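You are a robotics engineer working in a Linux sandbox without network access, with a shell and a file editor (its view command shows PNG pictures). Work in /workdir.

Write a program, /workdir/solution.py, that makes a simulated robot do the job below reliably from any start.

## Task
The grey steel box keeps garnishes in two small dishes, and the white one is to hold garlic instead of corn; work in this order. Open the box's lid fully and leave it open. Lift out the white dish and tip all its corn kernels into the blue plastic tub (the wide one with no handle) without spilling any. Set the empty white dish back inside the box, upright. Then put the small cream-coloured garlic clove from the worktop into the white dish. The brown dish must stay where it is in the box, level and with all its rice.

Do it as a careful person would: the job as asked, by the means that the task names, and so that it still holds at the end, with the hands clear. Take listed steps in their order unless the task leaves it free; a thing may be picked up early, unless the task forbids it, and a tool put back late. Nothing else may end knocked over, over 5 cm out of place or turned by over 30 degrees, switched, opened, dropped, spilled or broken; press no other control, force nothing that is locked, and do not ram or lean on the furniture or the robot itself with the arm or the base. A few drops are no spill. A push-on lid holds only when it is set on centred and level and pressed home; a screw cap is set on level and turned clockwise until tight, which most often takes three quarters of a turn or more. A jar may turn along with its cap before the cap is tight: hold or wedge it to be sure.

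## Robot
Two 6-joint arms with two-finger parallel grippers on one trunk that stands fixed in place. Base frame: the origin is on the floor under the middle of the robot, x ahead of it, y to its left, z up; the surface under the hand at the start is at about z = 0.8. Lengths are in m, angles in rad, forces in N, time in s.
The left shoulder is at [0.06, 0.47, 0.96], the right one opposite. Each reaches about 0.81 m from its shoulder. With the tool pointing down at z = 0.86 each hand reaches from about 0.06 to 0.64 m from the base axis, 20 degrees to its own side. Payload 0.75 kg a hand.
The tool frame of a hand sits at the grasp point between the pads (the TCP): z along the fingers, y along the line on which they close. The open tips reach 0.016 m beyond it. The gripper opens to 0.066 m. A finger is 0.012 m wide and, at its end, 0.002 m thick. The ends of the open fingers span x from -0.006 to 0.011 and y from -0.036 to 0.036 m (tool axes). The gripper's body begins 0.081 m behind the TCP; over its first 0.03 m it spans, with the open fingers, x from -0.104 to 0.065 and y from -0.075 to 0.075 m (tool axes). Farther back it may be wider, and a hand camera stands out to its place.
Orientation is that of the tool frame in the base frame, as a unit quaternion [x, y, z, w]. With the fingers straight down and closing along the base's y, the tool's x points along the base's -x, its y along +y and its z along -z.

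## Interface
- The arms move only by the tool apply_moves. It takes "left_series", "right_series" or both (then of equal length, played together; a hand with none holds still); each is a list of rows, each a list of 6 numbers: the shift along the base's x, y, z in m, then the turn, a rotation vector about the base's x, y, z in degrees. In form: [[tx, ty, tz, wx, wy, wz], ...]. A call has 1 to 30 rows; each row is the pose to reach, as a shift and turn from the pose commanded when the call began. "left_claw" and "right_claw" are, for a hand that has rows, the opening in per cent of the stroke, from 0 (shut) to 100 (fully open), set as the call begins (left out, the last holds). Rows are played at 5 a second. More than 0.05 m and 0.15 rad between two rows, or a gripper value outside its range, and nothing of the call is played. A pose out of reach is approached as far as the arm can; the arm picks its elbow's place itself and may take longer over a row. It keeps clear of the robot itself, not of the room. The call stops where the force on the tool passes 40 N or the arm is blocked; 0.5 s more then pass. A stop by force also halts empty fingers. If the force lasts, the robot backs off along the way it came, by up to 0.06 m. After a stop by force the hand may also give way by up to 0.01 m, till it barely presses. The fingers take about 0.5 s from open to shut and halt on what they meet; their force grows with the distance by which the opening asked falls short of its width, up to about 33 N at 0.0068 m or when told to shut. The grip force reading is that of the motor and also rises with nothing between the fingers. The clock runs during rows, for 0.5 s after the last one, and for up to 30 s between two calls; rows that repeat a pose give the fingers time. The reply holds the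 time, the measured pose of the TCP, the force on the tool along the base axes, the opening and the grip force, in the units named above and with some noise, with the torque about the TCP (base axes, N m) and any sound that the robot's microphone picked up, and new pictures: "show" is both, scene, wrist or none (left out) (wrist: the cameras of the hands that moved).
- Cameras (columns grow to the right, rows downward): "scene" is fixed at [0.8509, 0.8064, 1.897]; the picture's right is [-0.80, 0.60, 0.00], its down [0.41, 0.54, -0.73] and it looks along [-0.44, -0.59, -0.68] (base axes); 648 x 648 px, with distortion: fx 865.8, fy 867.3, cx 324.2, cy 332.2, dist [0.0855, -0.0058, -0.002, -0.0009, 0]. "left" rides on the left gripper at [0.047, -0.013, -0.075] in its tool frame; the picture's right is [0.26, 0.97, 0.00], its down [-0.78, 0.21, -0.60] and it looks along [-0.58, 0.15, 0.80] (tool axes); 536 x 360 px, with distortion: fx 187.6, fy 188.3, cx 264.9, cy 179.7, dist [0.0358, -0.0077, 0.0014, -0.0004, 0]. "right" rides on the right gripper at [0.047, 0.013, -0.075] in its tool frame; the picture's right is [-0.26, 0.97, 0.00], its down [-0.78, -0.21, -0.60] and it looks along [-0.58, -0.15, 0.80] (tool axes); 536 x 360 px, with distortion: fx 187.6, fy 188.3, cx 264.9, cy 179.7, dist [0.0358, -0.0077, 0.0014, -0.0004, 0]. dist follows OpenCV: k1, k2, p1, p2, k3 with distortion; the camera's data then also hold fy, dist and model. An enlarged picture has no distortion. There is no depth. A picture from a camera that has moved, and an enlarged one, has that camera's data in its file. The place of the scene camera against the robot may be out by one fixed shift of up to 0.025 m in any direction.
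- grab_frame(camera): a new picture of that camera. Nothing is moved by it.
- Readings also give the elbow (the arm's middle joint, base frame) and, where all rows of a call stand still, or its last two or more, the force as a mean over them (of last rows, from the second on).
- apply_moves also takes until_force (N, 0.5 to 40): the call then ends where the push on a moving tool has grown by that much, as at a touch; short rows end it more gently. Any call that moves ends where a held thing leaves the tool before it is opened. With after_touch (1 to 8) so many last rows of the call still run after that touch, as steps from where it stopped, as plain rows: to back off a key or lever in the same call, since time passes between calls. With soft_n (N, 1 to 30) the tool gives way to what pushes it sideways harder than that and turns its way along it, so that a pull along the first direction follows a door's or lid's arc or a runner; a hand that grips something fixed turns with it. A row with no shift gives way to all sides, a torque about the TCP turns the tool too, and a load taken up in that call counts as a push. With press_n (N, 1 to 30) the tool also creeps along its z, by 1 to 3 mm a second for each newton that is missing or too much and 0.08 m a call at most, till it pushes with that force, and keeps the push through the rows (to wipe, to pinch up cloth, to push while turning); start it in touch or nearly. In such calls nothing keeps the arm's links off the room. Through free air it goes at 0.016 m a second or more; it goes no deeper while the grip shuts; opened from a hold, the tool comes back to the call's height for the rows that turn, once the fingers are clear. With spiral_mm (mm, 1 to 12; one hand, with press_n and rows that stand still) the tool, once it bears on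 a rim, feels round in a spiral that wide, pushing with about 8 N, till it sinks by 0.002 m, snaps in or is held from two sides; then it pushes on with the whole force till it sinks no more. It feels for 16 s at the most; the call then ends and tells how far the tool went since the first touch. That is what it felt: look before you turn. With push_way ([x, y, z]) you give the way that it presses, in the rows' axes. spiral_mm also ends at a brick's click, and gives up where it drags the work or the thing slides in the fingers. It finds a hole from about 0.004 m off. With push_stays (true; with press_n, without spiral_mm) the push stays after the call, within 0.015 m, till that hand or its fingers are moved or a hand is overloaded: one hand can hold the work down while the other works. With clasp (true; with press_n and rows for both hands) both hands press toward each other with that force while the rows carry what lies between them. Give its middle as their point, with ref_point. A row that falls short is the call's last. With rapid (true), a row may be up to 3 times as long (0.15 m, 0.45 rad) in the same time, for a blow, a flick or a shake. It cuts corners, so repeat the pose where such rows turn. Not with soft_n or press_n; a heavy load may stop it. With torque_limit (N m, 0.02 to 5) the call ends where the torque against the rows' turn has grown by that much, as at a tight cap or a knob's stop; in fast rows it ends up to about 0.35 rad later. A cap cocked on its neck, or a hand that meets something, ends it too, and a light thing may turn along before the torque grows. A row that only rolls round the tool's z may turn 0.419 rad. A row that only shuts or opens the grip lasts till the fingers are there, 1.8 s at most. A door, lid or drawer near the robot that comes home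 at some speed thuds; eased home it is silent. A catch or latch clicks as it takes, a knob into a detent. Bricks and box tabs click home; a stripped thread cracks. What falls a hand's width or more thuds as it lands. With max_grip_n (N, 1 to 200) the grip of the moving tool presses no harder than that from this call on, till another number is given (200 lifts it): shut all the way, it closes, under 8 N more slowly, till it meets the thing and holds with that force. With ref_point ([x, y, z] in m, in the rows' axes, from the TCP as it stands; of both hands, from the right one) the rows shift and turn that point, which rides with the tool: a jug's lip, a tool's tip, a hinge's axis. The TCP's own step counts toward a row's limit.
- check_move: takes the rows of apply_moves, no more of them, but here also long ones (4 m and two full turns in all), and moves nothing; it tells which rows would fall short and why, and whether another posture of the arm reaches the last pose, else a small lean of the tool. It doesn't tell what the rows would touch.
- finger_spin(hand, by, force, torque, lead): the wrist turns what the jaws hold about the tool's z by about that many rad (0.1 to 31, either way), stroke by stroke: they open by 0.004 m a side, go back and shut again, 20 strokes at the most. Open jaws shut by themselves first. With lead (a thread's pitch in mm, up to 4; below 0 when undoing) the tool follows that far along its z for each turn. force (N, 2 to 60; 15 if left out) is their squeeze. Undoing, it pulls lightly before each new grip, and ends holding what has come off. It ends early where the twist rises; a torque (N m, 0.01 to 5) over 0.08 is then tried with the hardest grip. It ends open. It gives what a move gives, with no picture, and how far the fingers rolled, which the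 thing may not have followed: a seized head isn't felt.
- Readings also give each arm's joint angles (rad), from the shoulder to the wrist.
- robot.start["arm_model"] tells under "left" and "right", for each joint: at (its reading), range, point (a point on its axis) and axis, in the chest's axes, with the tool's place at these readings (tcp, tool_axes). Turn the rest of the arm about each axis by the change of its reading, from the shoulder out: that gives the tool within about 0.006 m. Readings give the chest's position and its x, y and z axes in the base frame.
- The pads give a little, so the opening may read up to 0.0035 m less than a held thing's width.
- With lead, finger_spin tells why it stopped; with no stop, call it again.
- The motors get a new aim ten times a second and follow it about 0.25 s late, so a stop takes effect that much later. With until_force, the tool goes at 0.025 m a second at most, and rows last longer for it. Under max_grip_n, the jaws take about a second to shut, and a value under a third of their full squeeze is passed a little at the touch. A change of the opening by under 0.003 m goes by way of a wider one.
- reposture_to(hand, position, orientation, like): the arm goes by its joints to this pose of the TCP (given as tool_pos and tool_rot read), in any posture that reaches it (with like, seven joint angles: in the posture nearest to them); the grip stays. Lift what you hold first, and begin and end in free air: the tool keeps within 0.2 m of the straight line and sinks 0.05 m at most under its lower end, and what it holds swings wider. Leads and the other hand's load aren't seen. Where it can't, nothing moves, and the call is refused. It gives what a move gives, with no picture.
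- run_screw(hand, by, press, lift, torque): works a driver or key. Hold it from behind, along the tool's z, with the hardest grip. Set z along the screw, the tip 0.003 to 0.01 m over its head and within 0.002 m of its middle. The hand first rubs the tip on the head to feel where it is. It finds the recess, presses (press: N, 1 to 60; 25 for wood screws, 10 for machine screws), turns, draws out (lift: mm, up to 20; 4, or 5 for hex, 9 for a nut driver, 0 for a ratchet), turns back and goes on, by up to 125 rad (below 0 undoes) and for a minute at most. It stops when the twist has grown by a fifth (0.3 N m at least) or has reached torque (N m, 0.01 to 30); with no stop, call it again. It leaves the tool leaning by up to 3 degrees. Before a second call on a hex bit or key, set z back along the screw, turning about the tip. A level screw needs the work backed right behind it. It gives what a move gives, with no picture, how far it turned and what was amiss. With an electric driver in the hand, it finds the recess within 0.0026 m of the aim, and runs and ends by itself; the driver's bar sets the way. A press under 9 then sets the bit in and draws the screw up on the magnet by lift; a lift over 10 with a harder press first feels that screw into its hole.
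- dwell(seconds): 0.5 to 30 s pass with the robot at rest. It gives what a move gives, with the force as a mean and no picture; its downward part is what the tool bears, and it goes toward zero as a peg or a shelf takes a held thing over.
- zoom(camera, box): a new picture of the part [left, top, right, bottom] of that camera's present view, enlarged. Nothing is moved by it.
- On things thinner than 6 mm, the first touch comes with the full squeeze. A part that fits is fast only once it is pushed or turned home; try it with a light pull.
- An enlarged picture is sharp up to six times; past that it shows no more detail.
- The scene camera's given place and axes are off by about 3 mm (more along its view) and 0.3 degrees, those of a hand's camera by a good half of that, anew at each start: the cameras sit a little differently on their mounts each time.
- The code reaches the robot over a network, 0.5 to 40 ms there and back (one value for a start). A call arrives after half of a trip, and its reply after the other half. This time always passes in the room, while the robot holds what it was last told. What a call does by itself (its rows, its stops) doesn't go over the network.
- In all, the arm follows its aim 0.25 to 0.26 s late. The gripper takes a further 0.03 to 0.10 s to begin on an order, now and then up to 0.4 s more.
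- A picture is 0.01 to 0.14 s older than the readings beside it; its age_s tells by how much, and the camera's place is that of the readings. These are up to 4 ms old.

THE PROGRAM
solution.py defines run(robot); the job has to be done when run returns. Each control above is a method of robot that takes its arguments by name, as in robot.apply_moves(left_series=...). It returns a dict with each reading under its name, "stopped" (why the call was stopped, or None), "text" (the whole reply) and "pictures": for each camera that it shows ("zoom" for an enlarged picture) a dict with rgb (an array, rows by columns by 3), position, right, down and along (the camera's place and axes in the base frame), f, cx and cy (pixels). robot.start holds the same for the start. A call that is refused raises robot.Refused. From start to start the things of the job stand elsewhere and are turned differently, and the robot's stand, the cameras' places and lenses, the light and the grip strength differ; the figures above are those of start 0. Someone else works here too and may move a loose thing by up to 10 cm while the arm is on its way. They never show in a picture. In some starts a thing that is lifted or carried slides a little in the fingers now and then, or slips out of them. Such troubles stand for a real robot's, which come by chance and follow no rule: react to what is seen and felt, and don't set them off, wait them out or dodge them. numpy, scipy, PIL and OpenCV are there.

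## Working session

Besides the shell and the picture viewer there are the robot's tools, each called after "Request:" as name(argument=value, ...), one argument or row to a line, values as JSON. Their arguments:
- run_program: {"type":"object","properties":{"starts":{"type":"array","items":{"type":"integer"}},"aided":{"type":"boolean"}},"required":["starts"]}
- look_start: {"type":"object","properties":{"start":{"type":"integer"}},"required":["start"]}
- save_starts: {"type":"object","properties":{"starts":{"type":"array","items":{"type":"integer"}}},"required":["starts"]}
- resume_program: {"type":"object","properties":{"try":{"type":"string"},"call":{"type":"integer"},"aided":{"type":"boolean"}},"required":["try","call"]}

Start 0 reads:
t: 0.0
left_tool_pos: [0.3007, 0.4705, 1.1584]
left_tool_rot: [0.001, 1.0, 0.0, -0.003]
left_ft_force: [0.3, -0.6, -0.5]
left_wrist_torque: [0.05, 0.05, -0.04]
left_grip_width: 0.066
left_gripper_force: 0.0
left_joint angles: [-0.002, -0.337, 0.0, 1.583, 0.0, 1.901, -0.003]
left_elbow: [0.0126, 0.4692, 1.2634]
right_tool_pos: [0.3112, -0.1698, 1.1349]
right_tool_rot: [0.0, 1.0, -0.004, -0.003]
right_ft_force: [1.0, 0.3, 1.2]
right_wrist_torque: [-0.05, 0.07, 0.01]
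right_grip_width: 0.066
right_gripper_force: 0.3
right_joint angles: [0.874, 0.161, 0.0, 1.112, 0.0, 1.88, 0.873]
right_elbow: [0.1297, -0.3874, 1.2455]
chest position: [-0.0001, -0.0001, 0.96]
chest axes: [[1.0, -0.0002, 0.0], [0.0002, 1.0, 0.0], [0.0, 0.0, 1.0]]
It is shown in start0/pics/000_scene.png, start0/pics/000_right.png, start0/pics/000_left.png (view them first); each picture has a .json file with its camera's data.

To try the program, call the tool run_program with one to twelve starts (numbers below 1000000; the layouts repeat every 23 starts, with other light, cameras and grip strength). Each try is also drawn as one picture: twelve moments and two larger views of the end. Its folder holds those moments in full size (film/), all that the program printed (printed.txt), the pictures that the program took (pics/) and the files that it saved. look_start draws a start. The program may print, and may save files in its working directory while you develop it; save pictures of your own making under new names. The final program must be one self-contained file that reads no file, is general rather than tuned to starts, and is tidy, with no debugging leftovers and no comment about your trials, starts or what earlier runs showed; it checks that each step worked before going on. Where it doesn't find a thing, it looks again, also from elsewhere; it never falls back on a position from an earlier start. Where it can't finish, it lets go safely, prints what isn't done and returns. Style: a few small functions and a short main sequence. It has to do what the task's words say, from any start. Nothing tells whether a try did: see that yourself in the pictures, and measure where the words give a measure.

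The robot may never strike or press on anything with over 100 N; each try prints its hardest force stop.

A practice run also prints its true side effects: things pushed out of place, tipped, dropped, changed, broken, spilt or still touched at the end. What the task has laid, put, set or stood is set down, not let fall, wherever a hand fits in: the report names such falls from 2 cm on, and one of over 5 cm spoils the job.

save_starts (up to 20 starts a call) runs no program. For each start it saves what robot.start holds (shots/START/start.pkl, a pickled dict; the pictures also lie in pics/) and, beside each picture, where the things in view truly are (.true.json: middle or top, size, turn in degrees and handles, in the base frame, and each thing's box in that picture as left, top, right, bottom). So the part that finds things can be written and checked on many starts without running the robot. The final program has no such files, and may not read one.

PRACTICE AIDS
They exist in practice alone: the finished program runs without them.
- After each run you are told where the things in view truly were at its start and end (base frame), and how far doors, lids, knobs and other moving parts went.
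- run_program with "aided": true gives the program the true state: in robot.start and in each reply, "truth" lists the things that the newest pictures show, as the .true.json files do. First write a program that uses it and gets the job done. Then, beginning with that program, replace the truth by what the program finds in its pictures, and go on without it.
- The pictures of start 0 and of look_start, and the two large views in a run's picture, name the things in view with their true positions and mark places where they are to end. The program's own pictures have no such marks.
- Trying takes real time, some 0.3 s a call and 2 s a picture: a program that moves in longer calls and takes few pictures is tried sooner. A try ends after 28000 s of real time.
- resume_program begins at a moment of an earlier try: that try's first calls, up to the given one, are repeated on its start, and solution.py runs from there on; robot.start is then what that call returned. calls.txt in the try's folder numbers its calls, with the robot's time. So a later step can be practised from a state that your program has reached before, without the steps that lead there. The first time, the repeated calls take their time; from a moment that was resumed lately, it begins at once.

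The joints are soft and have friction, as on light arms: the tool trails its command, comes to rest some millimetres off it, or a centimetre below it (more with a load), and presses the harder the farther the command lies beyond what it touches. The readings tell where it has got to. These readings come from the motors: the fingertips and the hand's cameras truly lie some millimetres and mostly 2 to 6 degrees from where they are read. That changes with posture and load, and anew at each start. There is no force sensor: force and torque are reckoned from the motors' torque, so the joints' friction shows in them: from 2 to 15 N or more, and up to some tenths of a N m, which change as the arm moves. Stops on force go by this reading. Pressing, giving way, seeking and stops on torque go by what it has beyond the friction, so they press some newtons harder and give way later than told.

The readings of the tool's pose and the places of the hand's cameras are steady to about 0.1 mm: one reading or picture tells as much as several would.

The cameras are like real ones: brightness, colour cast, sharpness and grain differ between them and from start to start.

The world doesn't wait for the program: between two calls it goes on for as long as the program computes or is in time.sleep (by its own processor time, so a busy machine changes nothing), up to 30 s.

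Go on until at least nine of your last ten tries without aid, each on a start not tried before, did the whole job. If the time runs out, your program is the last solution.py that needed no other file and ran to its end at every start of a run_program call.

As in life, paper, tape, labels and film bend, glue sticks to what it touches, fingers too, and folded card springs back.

```bash
cd /workdir && ls -laR . | head -50 && cat start0/pics/*.json && nproc && free -g && python3 -c "import numpy, scipy, cv2, PIL; print(numpy.__version__, scipy.__version__, cv2.__version__, PIL.__version__)"; pip list 2>/dev/null
```

```text
.:
total 16
drwxr-xr-x  4 agent agent 4096 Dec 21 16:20 .
drwxr-xr-x 22 root  root  4096 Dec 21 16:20 ..
drwxr-xr-x  2 agent agent 4096 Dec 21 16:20 pics
drwxr-xr-x  3 agent agent 4096 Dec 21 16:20 start0

./pics:
total 8
drwxr-xr-x 2 agent agent 4096 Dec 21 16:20 .
drwxr-xr-x 4 agent agent 4096 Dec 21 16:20 ..

./start0:
total 12
drwxr-xr-x 3 agent agent 4096 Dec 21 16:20 .
drwxr-xr-x 4 agent agent 4096 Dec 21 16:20 ..
drwxr-xr-x 2 agent agent 4096 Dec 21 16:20 pics

./start0/pics:
total 1068
drwxr-xr-x 2 agent agent   4096 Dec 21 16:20 .
drwxr-xr-x 3 agent agent   4096 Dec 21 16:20 ..
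-rw-r--r-- 1 agent agent    276 Jan  1  1970 000_left.json
-rw-r--r-- 1 agent agent 266511 Jan  1  1970 000_left.png
-rw-r--r-- 1 agent agent    276 Jan  1  1970 000_right.json
-rw-r--r-- 1 agent agent 245204 Jan  1  1970 000_right.png
-rw-r--r-- 1 agent agent    272 Jan  1  1970 000_scene.json
-rw-r--r-- 1 agent agent 556413 Jan  1  1970 000_scene.png
{"position": [0.2542, 0.4583, 1.2339], "right": [-0.253, 0.9675, 0.0012], "down": [0.7795, 0.2031, 0.5927], "along": [0.5732, 0.1509, -0.8054], "f": 187.6, "cx": 264.9, "cy": 179.7, "fy": 188.3, "dist": [0.0358, -0.0077, 0.0014, -0.0004, 0], "model": "radial", "age_s": 0.106}{"position": [0.2654, -0.1567, 1.2098], "right": [0.258, 0.9661, -0.01], "down": [0.7787, -0.2018, 0.594], "along": [0.5719, -0.1611, -0.8043], "f": 187.6, "cx": 264.9, "cy": 179.7, "fy": 188.3, "dist": [0.0358, -0.0077, 0.0014, -0.0004, 0], "model": "radial", "age_s": 0.111}{"position": [0.8509, 0.8064, 1.897], "right": [-0.8009, 0.5989, 0.0], "down": [0.406, 0.543, -0.735], "along": [-0.4402, -0.5887, -0.678], "f": 865.8, "cx": 324.2, "cy": 332.2, "fy": 867.3, "dist": [0.0855, -0.0058, -0.002, -0.0009, 0], "model": "radial", "age_s": 0.099}2
               total        used        free      shared  buff/cache   available
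Mem:               3           0           3           0           0           3
Swap:              0           0           0
2.3.5 1.16.1 4.12.0 12.3.0
```

View /workdir/start0/pics/000_scene.png

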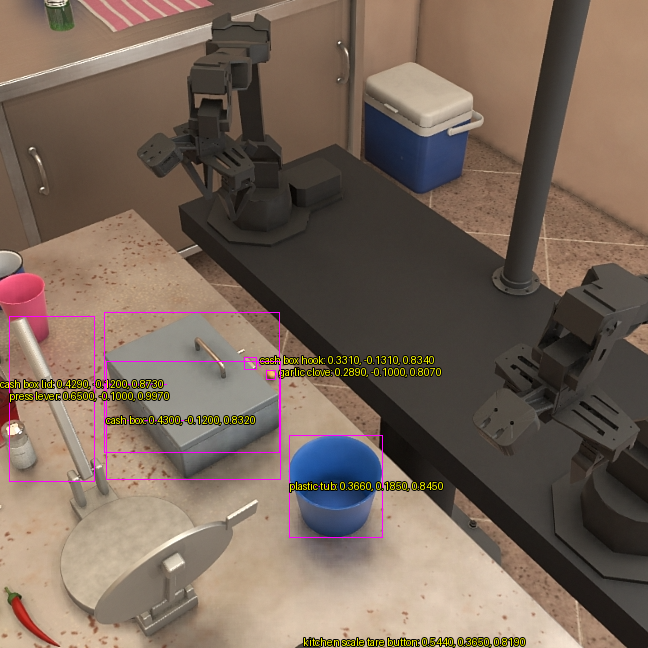

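View /workdir/start0/pics/000_right.png

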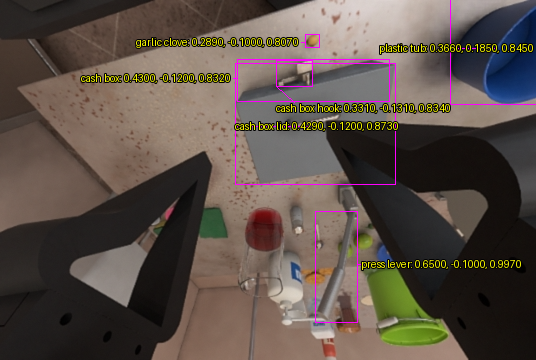

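View /workdir/start0/pics/000_left.png

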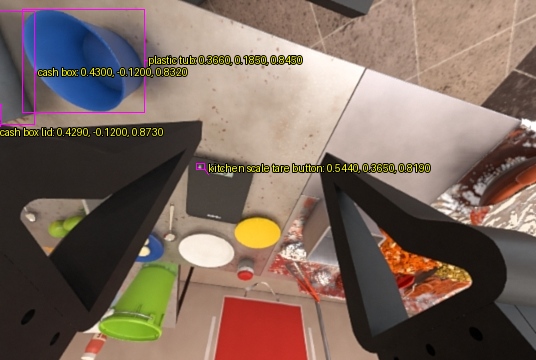

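Request:
save_starts(
  starts=[0,1,2,3,4,5,6,7,8,9,10,11],
)

```text
shots/0: start.pkl, pics/000_scene.true.json, pics/000_right.true.json, pics/000_left.true.json
shots/1: start.pkl, pics/000_scene.true.json, pics/000_right.true.json, pics/000_left.true.json
shots/2: start.pkl, pics/000_scene.true.json, pics/000_right.true.json, pics/000_left.true.json
shots/3: start.pkl, pics/000_scene.true.json, pics/000_right.true.json, pics/000_left.true.json
shots/4: start.pkl, pics/000_scene.true.json, pics/000_right.true.json, pics/000_left.true.json
shots/5: start.pkl, pics/000_scene.true.json, pics/000_right.true.json, pics/000_left.true.json
shots/6: start.pkl, pics/000_scene.true.json, pics/000_right.true.json, pics/000_left.true.json
shots/7: start.pkl, pics/000_scene.true.json, pics/000_right.true.json, pics/000_left.true.json
shots/8: start.pkl, pics/000_scene.true.json, pics/000_right.true.json, pics/000_left.true.json
shots/9: start.pkl, pics/000_scene.true.json, pics/000_right.true.json, pics/000_left.true.json
shots/10: start.pkl, pics/000_scene.true.json, pics/000_right.true.json, pics/000_left.true.json
shots/11: start.pkl, pics/000_scene.true.json, pics/000_right.true.json, pics/000_left.true.json
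```

Request:
look_start(
  start=1,
)

```text
t: 0.0
left_tool_pos: [0.2754, 0.0921, 1.1339]
left_tool_rot: [0.001, 1.0, 0.006, -0.003]
left_ft_force: [-0.8, 0.0, -0.8]
left_wrist_torque: [-0.04, -0.03, 0.01]
left_grip_width: 0.0659
left_gripper_force: 0.1
left_joint angles: [1.052, 0.353, 0.0, 0.834, 0.0, 1.969, 1.051]
left_elbow: [0.1375, 0.3308, 1.2207]
right_tool_pos: [0.3043, -0.1823, 1.1583]
right_tool_rot: [-0.001, 1.0, -0.005, -0.003]
right_ft_force: [0.4, 0.3, 0.2]
right_wrist_torque: [-0.01, 0.01, -0.01]
right_grip_width: 0.066
right_gripper_force: 0.1
right_joint angles: [0.867, 0.14, 0.0, 1.059, 0.0, 1.957, 0.866]
right_elbow: [0.1243, -0.3917, 1.2495]
chest position: [0.0001, 0.0, 0.9601]
chest axes: [[1.0, -0.0002, 0.0], [0.0002, 1.0, 0.0], [0.0, 0.0, 1.0]]
pictures: runs/002_start1/pics/000_scene.png, runs/002_start1/pics/000_right.png, runs/002_start1/pics/000_left.png
```

Request:
save_starts(
  starts=[12,13,14,15,16,17,18,19,20,21,22],
)

```text
shots/12: start.pkl, pics/000_scene.true.json, pics/000_right.true.json, pics/000_left.true.json
shots/13: start.pkl, pics/000_scene.true.json, pics/000_right.true.json, pics/000_left.true.json
shots/14: start.pkl, pics/000_scene.true.json, pics/000_right.true.json, pics/000_left.true.json
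shots/15: start.pkl, pics/000_scene.true.json, pics/000_right.true.json, pics/000_left.true.json
shots/16: start.pkl, pics/000_scene.true.json, pics/000_right.true.json, pics/000_left.true.json
shots/17: start.pkl, pics/000_scene.true.json, pics/000_right.true.json, pics/000_left.true.json
shots/18: start.pkl, pics/000_scene.true.json, pics/000_right.true.json, pics/000_left.true.json
shots/19: start.pkl, pics/000_scene.true.json, pics/000_right.true.json, pics/000_left.true.json
shots/20: start.pkl, pics/000_scene.true.json, pics/000_right.true.json, pics/000_left.true.json
shots/21: start.pkl, pics/000_scene.true.json, pics/000_right.true.json, pics/000_left.true.json
shots/22: start.pkl, pics/000_scene.true.json, pics/000_right.true.json, pics/000_left.true.json
```

```bash
cd /workdir && ls -R shots/0 && for f in shots/0/pics/*.true.json; do echo $f; cat $f; echo; done; python3 -c "
import pickle
s=pickle.load(open('shots/0/start.pkl','rb'))
for k,v in s.items():
    if k=='pictures':
        for c,p in v.items(): print(c,{a:(b if a!='rgb' else b.shape) for a,b in p.items()})
    else: print(k,v)
"
```

```text
shots/0:
pics
start.pkl

shots/0/pics:
000_left.json
000_left.png
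000_left.true.json
000_right.json
000_right.png
000_right.true.json
000_scene.json
000_scene.png
000_scene.true.json
shots/0/pics/000_left.true.json
{"time_s": 0.0, "things": [{"name": "cash box lid", "centre": [0.429, -0.12, 0.873], "handles": [[0.39, -0.12, 0.906]], "moves": "turns", "axis": [0.0, 1.0, 0.0], "pivot": [0.52, -0.12, 0.865], "now": -0.0, "shut_open": [0.0, 100.0], "box": [-9, 104, 1, 124]}, {"name": "plastic tub", "centre": [0.366, 0.185, 0.845], "size": [0.134, 0.131, 0.09], "yaw": -7.0, "tilt": 0, "foot_top_z": [0.8, 0.89], "box": [22, 9, 144, 112]}, {"name": "garlic clove", "centre": [0.289, -0.1, 0.807], "size": [0.02, 0.017, 0.014], "yaw": -147.0, "tilt": 0, "foot_top_z": [0.8, 0.814]}, {"name": "cash box hook", "centre": [0.331, -0.131, 0.834], "handles": [[0.32, -0.12, 0.835]], "moves": "turns", "axis": [1.0, 0.0, 0.0], "pivot": [0.334, -0.12, 0.835], "now": 80.0, "shut_open": [0.0, 80.0]}, {"name": "cash box", "centre": [0.43, -0.12, 0.832], "size": [0.25, 0.18, 0.065], "yaw": -90.0, "tilt": 0, "foot_top_z": [0.8, 0.865], "box": [-9, 11, 34, 124]}, {"name": "press lever", "centre": [0.65, -0.1, 0.997], "handles": [[0.65, -0.138, 1.065]], "moves": "turns", "axis": [1.0, 0.0, 0.0], "pivot": [0.65, -0.039, 0.875], "now": 115.0, "shut_open": [-14.0, 115.0]}, {"name": "kitchen scale tare button", "centre": [0.544, 0.365, 0.819], "handles": [[0.544, 0.365, 0.821]], "moves": "slides", "axis": [0.0, 0.0, -1.0], "now": -0.0, "shut_open": [0.0, 0.002], "box": [196, 163, 204, 169]}]}
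shots/0/pics/000_right.true.json
{"time_s": 0.0, "things": [{"name": "cash box lid", "centre": [0.429, -0.12, 0.873], "handles": [[0.39, -0.12, 0.906]], "moves": "turns", "axis": [0.0, 1.0, 0.0], "pivot": [0.52, -0.12, 0.865], "now": -0.0, "shut_open": [0.0, 100.0], "box": [235, 63, 395, 184]}, {"name": "plastic tub", "centre": [0.366, 0.185, 0.845], "size": [0.134, 0.131, 0.09], "yaw": -7.0, "tilt": 0, "foot_top_z": [0.8, 0.89], "box": [450, -2, 538, 104]}, {"name": "garlic clove", "centre": [0.289, -0.1, 0.807], "size": [0.02, 0.017, 0.014], "yaw": -147.0, "tilt": 0, "foot_top_z": [0.8, 0.814], "box": [305, 34, 319, 47]}, {"name": "cash box hook", "centre": [0.331, -0.131, 0.834], "handles": [[0.32, -0.12, 0.835]], "moves": "turns", "axis": [1.0, 0.0, 0.0], "pivot": [0.334, -0.12, 0.835], "now": 80.0, "shut_open": [0.0, 80.0], "box": [276, 60, 312, 86]}, {"name": "cash box", "centre": [0.43, -0.12, 0.832], "size": [0.25, 0.18, 0.065], "yaw": -90.0, "tilt": 0, "foot_top_z": [0.8, 0.865], "box": [237, 59, 389, 101]}, {"name": "press lever", "centre": [0.65, -0.1, 0.997], "handles": [[0.65, -0.138, 1.065]], "moves": "turns", "axis": [1.0, 0.0, 0.0], "pivot": [0.65, -0.039, 0.875], "now": 115.0, "shut_open": [-14.0, 115.0], "box": [315, 211, 357, 322]}, {"name": "kitchen scale tare button", "centre": [0.544, 0.365, 0.819], "handles": [[0.544, 0.365, 0.821]], "moves": "slides", "axis": [0.0, 0.0, -1.0], "now": -0.0, "shut_open": [0.0, 0.002]}]}
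shots/0/pics/000_scene.true.json
{"time_s": 0.0, "things": [{"name": "cash box lid", "centre": [0.429, -0.12, 0.873], "handles": [[0.39, -0.12, 0.906]], "moves": "turns", "axis": [0.0, 1.0, 0.0], "pivot": [0.52, -0.12, 0.865], "now": -0.0, "shut_open": [0.0, 100.0], "box": [104, 312, 279, 452]}, {"name": "plastic tub", "centre": [0.366, 0.185, 0.845], "size": [0.134, 0.131, 0.09], "yaw": -7.0, "tilt": 0, "foot_top_z": [0.8, 0.89], "box": [289, 435, 382, 537]}, {"name": "garlic clove", "centre": [0.289, -0.1, 0.807], "size": [0.02, 0.017, 0.014], "yaw": -147.0, "tilt": 0, "foot_top_z": [0.8, 0.814], "box": [266, 370, 275, 379]}, {"name": "cash box hook", "centre": [0.331, -0.131, 0.834], "handles": [[0.32, -0.12, 0.835]], "moves": "turns", "axis": [1.0, 0.0, 0.0], "pivot": [0.334, -0.12, 0.835], "now": 80.0, "shut_open": [0.0, 80.0], "box": [244, 357, 256, 369]}, {"name": "cash box", "centre": [0.43, -0.12, 0.832], "size": [0.25, 0.18, 0.065], "yaw": -90.0, "tilt": 0, "foot_top_z": [0.8, 0.865], "box": [106, 361, 280, 479]}, {"name": "press lever", "centre": [0.65, -0.1, 0.997], "handles": [[0.65, -0.138, 1.065]], "moves": "turns", "axis": [1.0, 0.0, 0.0], "pivot": [0.65, -0.039, 0.875], "now": 115.0, "shut_open": [-14.0, 115.0], "box": [9, 316, 94, 481]}, {"name": "kitchen scale tare button", "centre": [0.544, 0.365, 0.819], "handles": [[0.544, 0.365, 0.821]], "moves": "slides", "axis": [0.0, 0.0, -1.0], "now": -0.0, "shut_open": [0.0, 0.002], "box": [303, 656, 318, 664]}]}
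stopped None
text t: 0.0
left_tool_pos: [0.3007, 0.4705, 1.1584]
left_tool_rot: [0.001, 1.0, 0.0, -0.003]
left_ft_force: [0.3, -0.6, -0.5]
left_wrist_torque: [0.05, 0.05, -0.04]
left_grip_width: 0.066
left_gripper_force: 0.0
left_joint angles: [-0.002, -0.337, 0.0, 1.583, 0.0, 1.901, -0.003]
left_elbow: [0.0126, 0.4692, 1.2634]
right_tool_pos: [0.3112, -0.1698, 1.1349]
right_tool_rot: [0.0, 1.0, -0.004, -0.003]
right_ft_force: [1.0, 0.3, 1.2]
right_wrist_torque: [-0.05, 0.07, 0.01]
right_grip_width: 0.066
right_gripper_force: 0.3
right_joint angles: [0.874, 0.161, 0.0, 1.112, 0.0, 1.88, 0.873]
right_elbow: [0.1297, -0.3874, 1.2455]
chest position: [-0.0001, -0.0001, 0.96]
chest axes: [[1.0, -0.0002, 0.0], [0.0002, 1.0, 0.0], [0.0, 0.0, 1.0]]
t 0.0
left_tool_pos [0.3007, 0.4705, 1.1584]
left_tool_rot [0.001, 1.0, 0.0, -0.003]
left_ft_force [0.3, -0.6, -0.5]
left_wrist_torque [0.05, 0.05, -0.04]
left_grip_width 0.066
left_gripper_force 0.0
left_joint angles [-0.002, -0.337, 0.0, 1.583, 0.0, 1.901, -0.003]
left_elbow [0.0126, 0.4692, 1.2634]
right_tool_pos [0.3112, -0.1698, 1.1349]
right_tool_rot [0.0, 1.0, -0.004, -0.003]
right_ft_force [1.0, 0.3, 1.2]
right_wrist_torque [-0.05, 0.07, 0.01]
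right_grip_width 0.066
right_gripper_force 0.3
right_joint angles [0.874, 0.161, 0.0, 1.112, 0.0, 1.88, 0.873]
right_elbow [0.1297, -0.3874, 1.2455]
chest position [-0.0001, -0.0001, 0.96]
chest axes [[1.0, -0.0002, 0.0], [0.0002, 1.0, 0.0], [0.0, 0.0, 1.0]]
scene {'position': array([0.8509, 0.8064, 1.897 ]), 'right': array([-0.8009,  0.5989,  0.    ]), 'down': array([ 0.406,  0.543, -0.735]), 'along': array([-0.4402, -0.5887, -0.678 ]), 'f': 865.8, 'cx': 324.2, 'cy': 332.2, 'fy': 867.3, 'dist': array([ 0.0855, -0.0058, -0.002 , -0.0009,  0.    ]), 'model': 'radial', 'age_s': 0.099, 'rgb': (648, 648, 3)}
right {'position': array([ 0.2654, -0.1567,  1.2098]), 'right': array([ 0.258 ,  0.9661, -0.01  ]), 'down': array([ 0.7787, -0.2018,  0.594 ]), 'along': array([ 0.5719, -0.1611, -0.8043]), 'f': 187.6, 'cx': 264.9, 'cy': 179.7, 'fy': 188.3, 'dist': array([ 0.0358, -0.0077,  0.0014, -0.0004,  0.    ]), 'model': 'radial', 'age_s': 0.111, 'rgb': (360, 536, 3)}
left {'position': array([0.2542, 0.4583, 1.2339]), 'right': array([-0.253 ,  0.9675,  0.0012]), 'down': array([0.7795, 0.2031, 0.5927]), 'along': array([ 0.5732,  0.1509, -0.8054]), 'f': 187.6, 'cx': 264.9, 'cy': 179.7, 'fy': 188.3, 'dist': array([ 0.0358, -0.0077,  0.0014, -0.0004,  0.    ]), 'model': 'radial', 'age_s': 0.106, 'rgb': (360, 536, 3)}
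arm_model {'left': {'at': [-0.00192, -0.33598, 0.0, 1.58354, -0.00035, 1.90014, -0.00367], 'range': [[-3.05433, 3.05433], [-1.81514, 1.22173], [0.0, 0.0], [0.03491, 3.10669], [-3.05433, 3.05433], [-1.8326, 2.19911], [-3.05433, 3.05433]], 'point': [[0.06, 0.47, -0.0481], [0.06, 0.47, 0.0], [0.06, 0.47, 0.0], [0.0173, 0.4699, 0.3029], [0.2069, 0.4703, 0.3664], [0.3018, 0.4705, 0.3982], [0.3011, 0.4705, 0.2934]], 'axis': [[0.0, 0.0, -1.0], [-0.002, 1.0, 0.0], [0.0, 0.0, 0.0], [-0.002, 1.0, 0.0], [-0.9482, -0.0019, -0.3177], [-0.0021, 1.0, 0.0004], [0.0061, -0.0004, 1.0]], 'slides': [False, False, False, False, False, False, False], 'tcp': [0.3006, 0.4706, 0.1984], 'tool_axes': [[-1.0, 0.0007, 0.0053], [0.0007, 1.0, 0.0004], [-0.0053, 0.0004, -1.0]]}, 'right': {'at': [0.87406, 0.16074, 0.0, 1.11265, -0.00035, 1.87902, 0.87301], 'range': [[-3.05433, 3.05433], [-1.81514, 1.22173], [0.0, 0.0], [0.03491, 3.10669], [-3.05433, 3.05433], [-1.8326, 2.19911], [-3.05433, 3.05433]], 'point': [[0.06, -0.47, -0.048], [0.06, -0.47, 0.0], [0.06, -0.47, 0.0], [0.1285, -0.3881, 0.2866], [0.2513, -0.2414, 0.3452], [0.3126, -0.1681, 0.3745], [0.3119, -0.169, 0.2698]], 'axis': [[0.0, 0.0, 1.0], [-0.7669, 0.6417, 0.0], [0.0, 0.0, 0.0], [-0.7669, 0.6417, 0.0], [0.6135, 0.7333, 0.293], [-0.7669, 0.6418, -0.0003], [-0.0067, -0.0085, -0.9999]], 'slides': [False, False, False, False, False, False, False], 'tcp': [0.3113, -0.1698, 0.1748], 'tool_axes': [[-1.0, -0.0002, 0.0059], [-0.0003, 1.0, -0.0085], [-0.0059, -0.0085, -0.9999]]}}
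```

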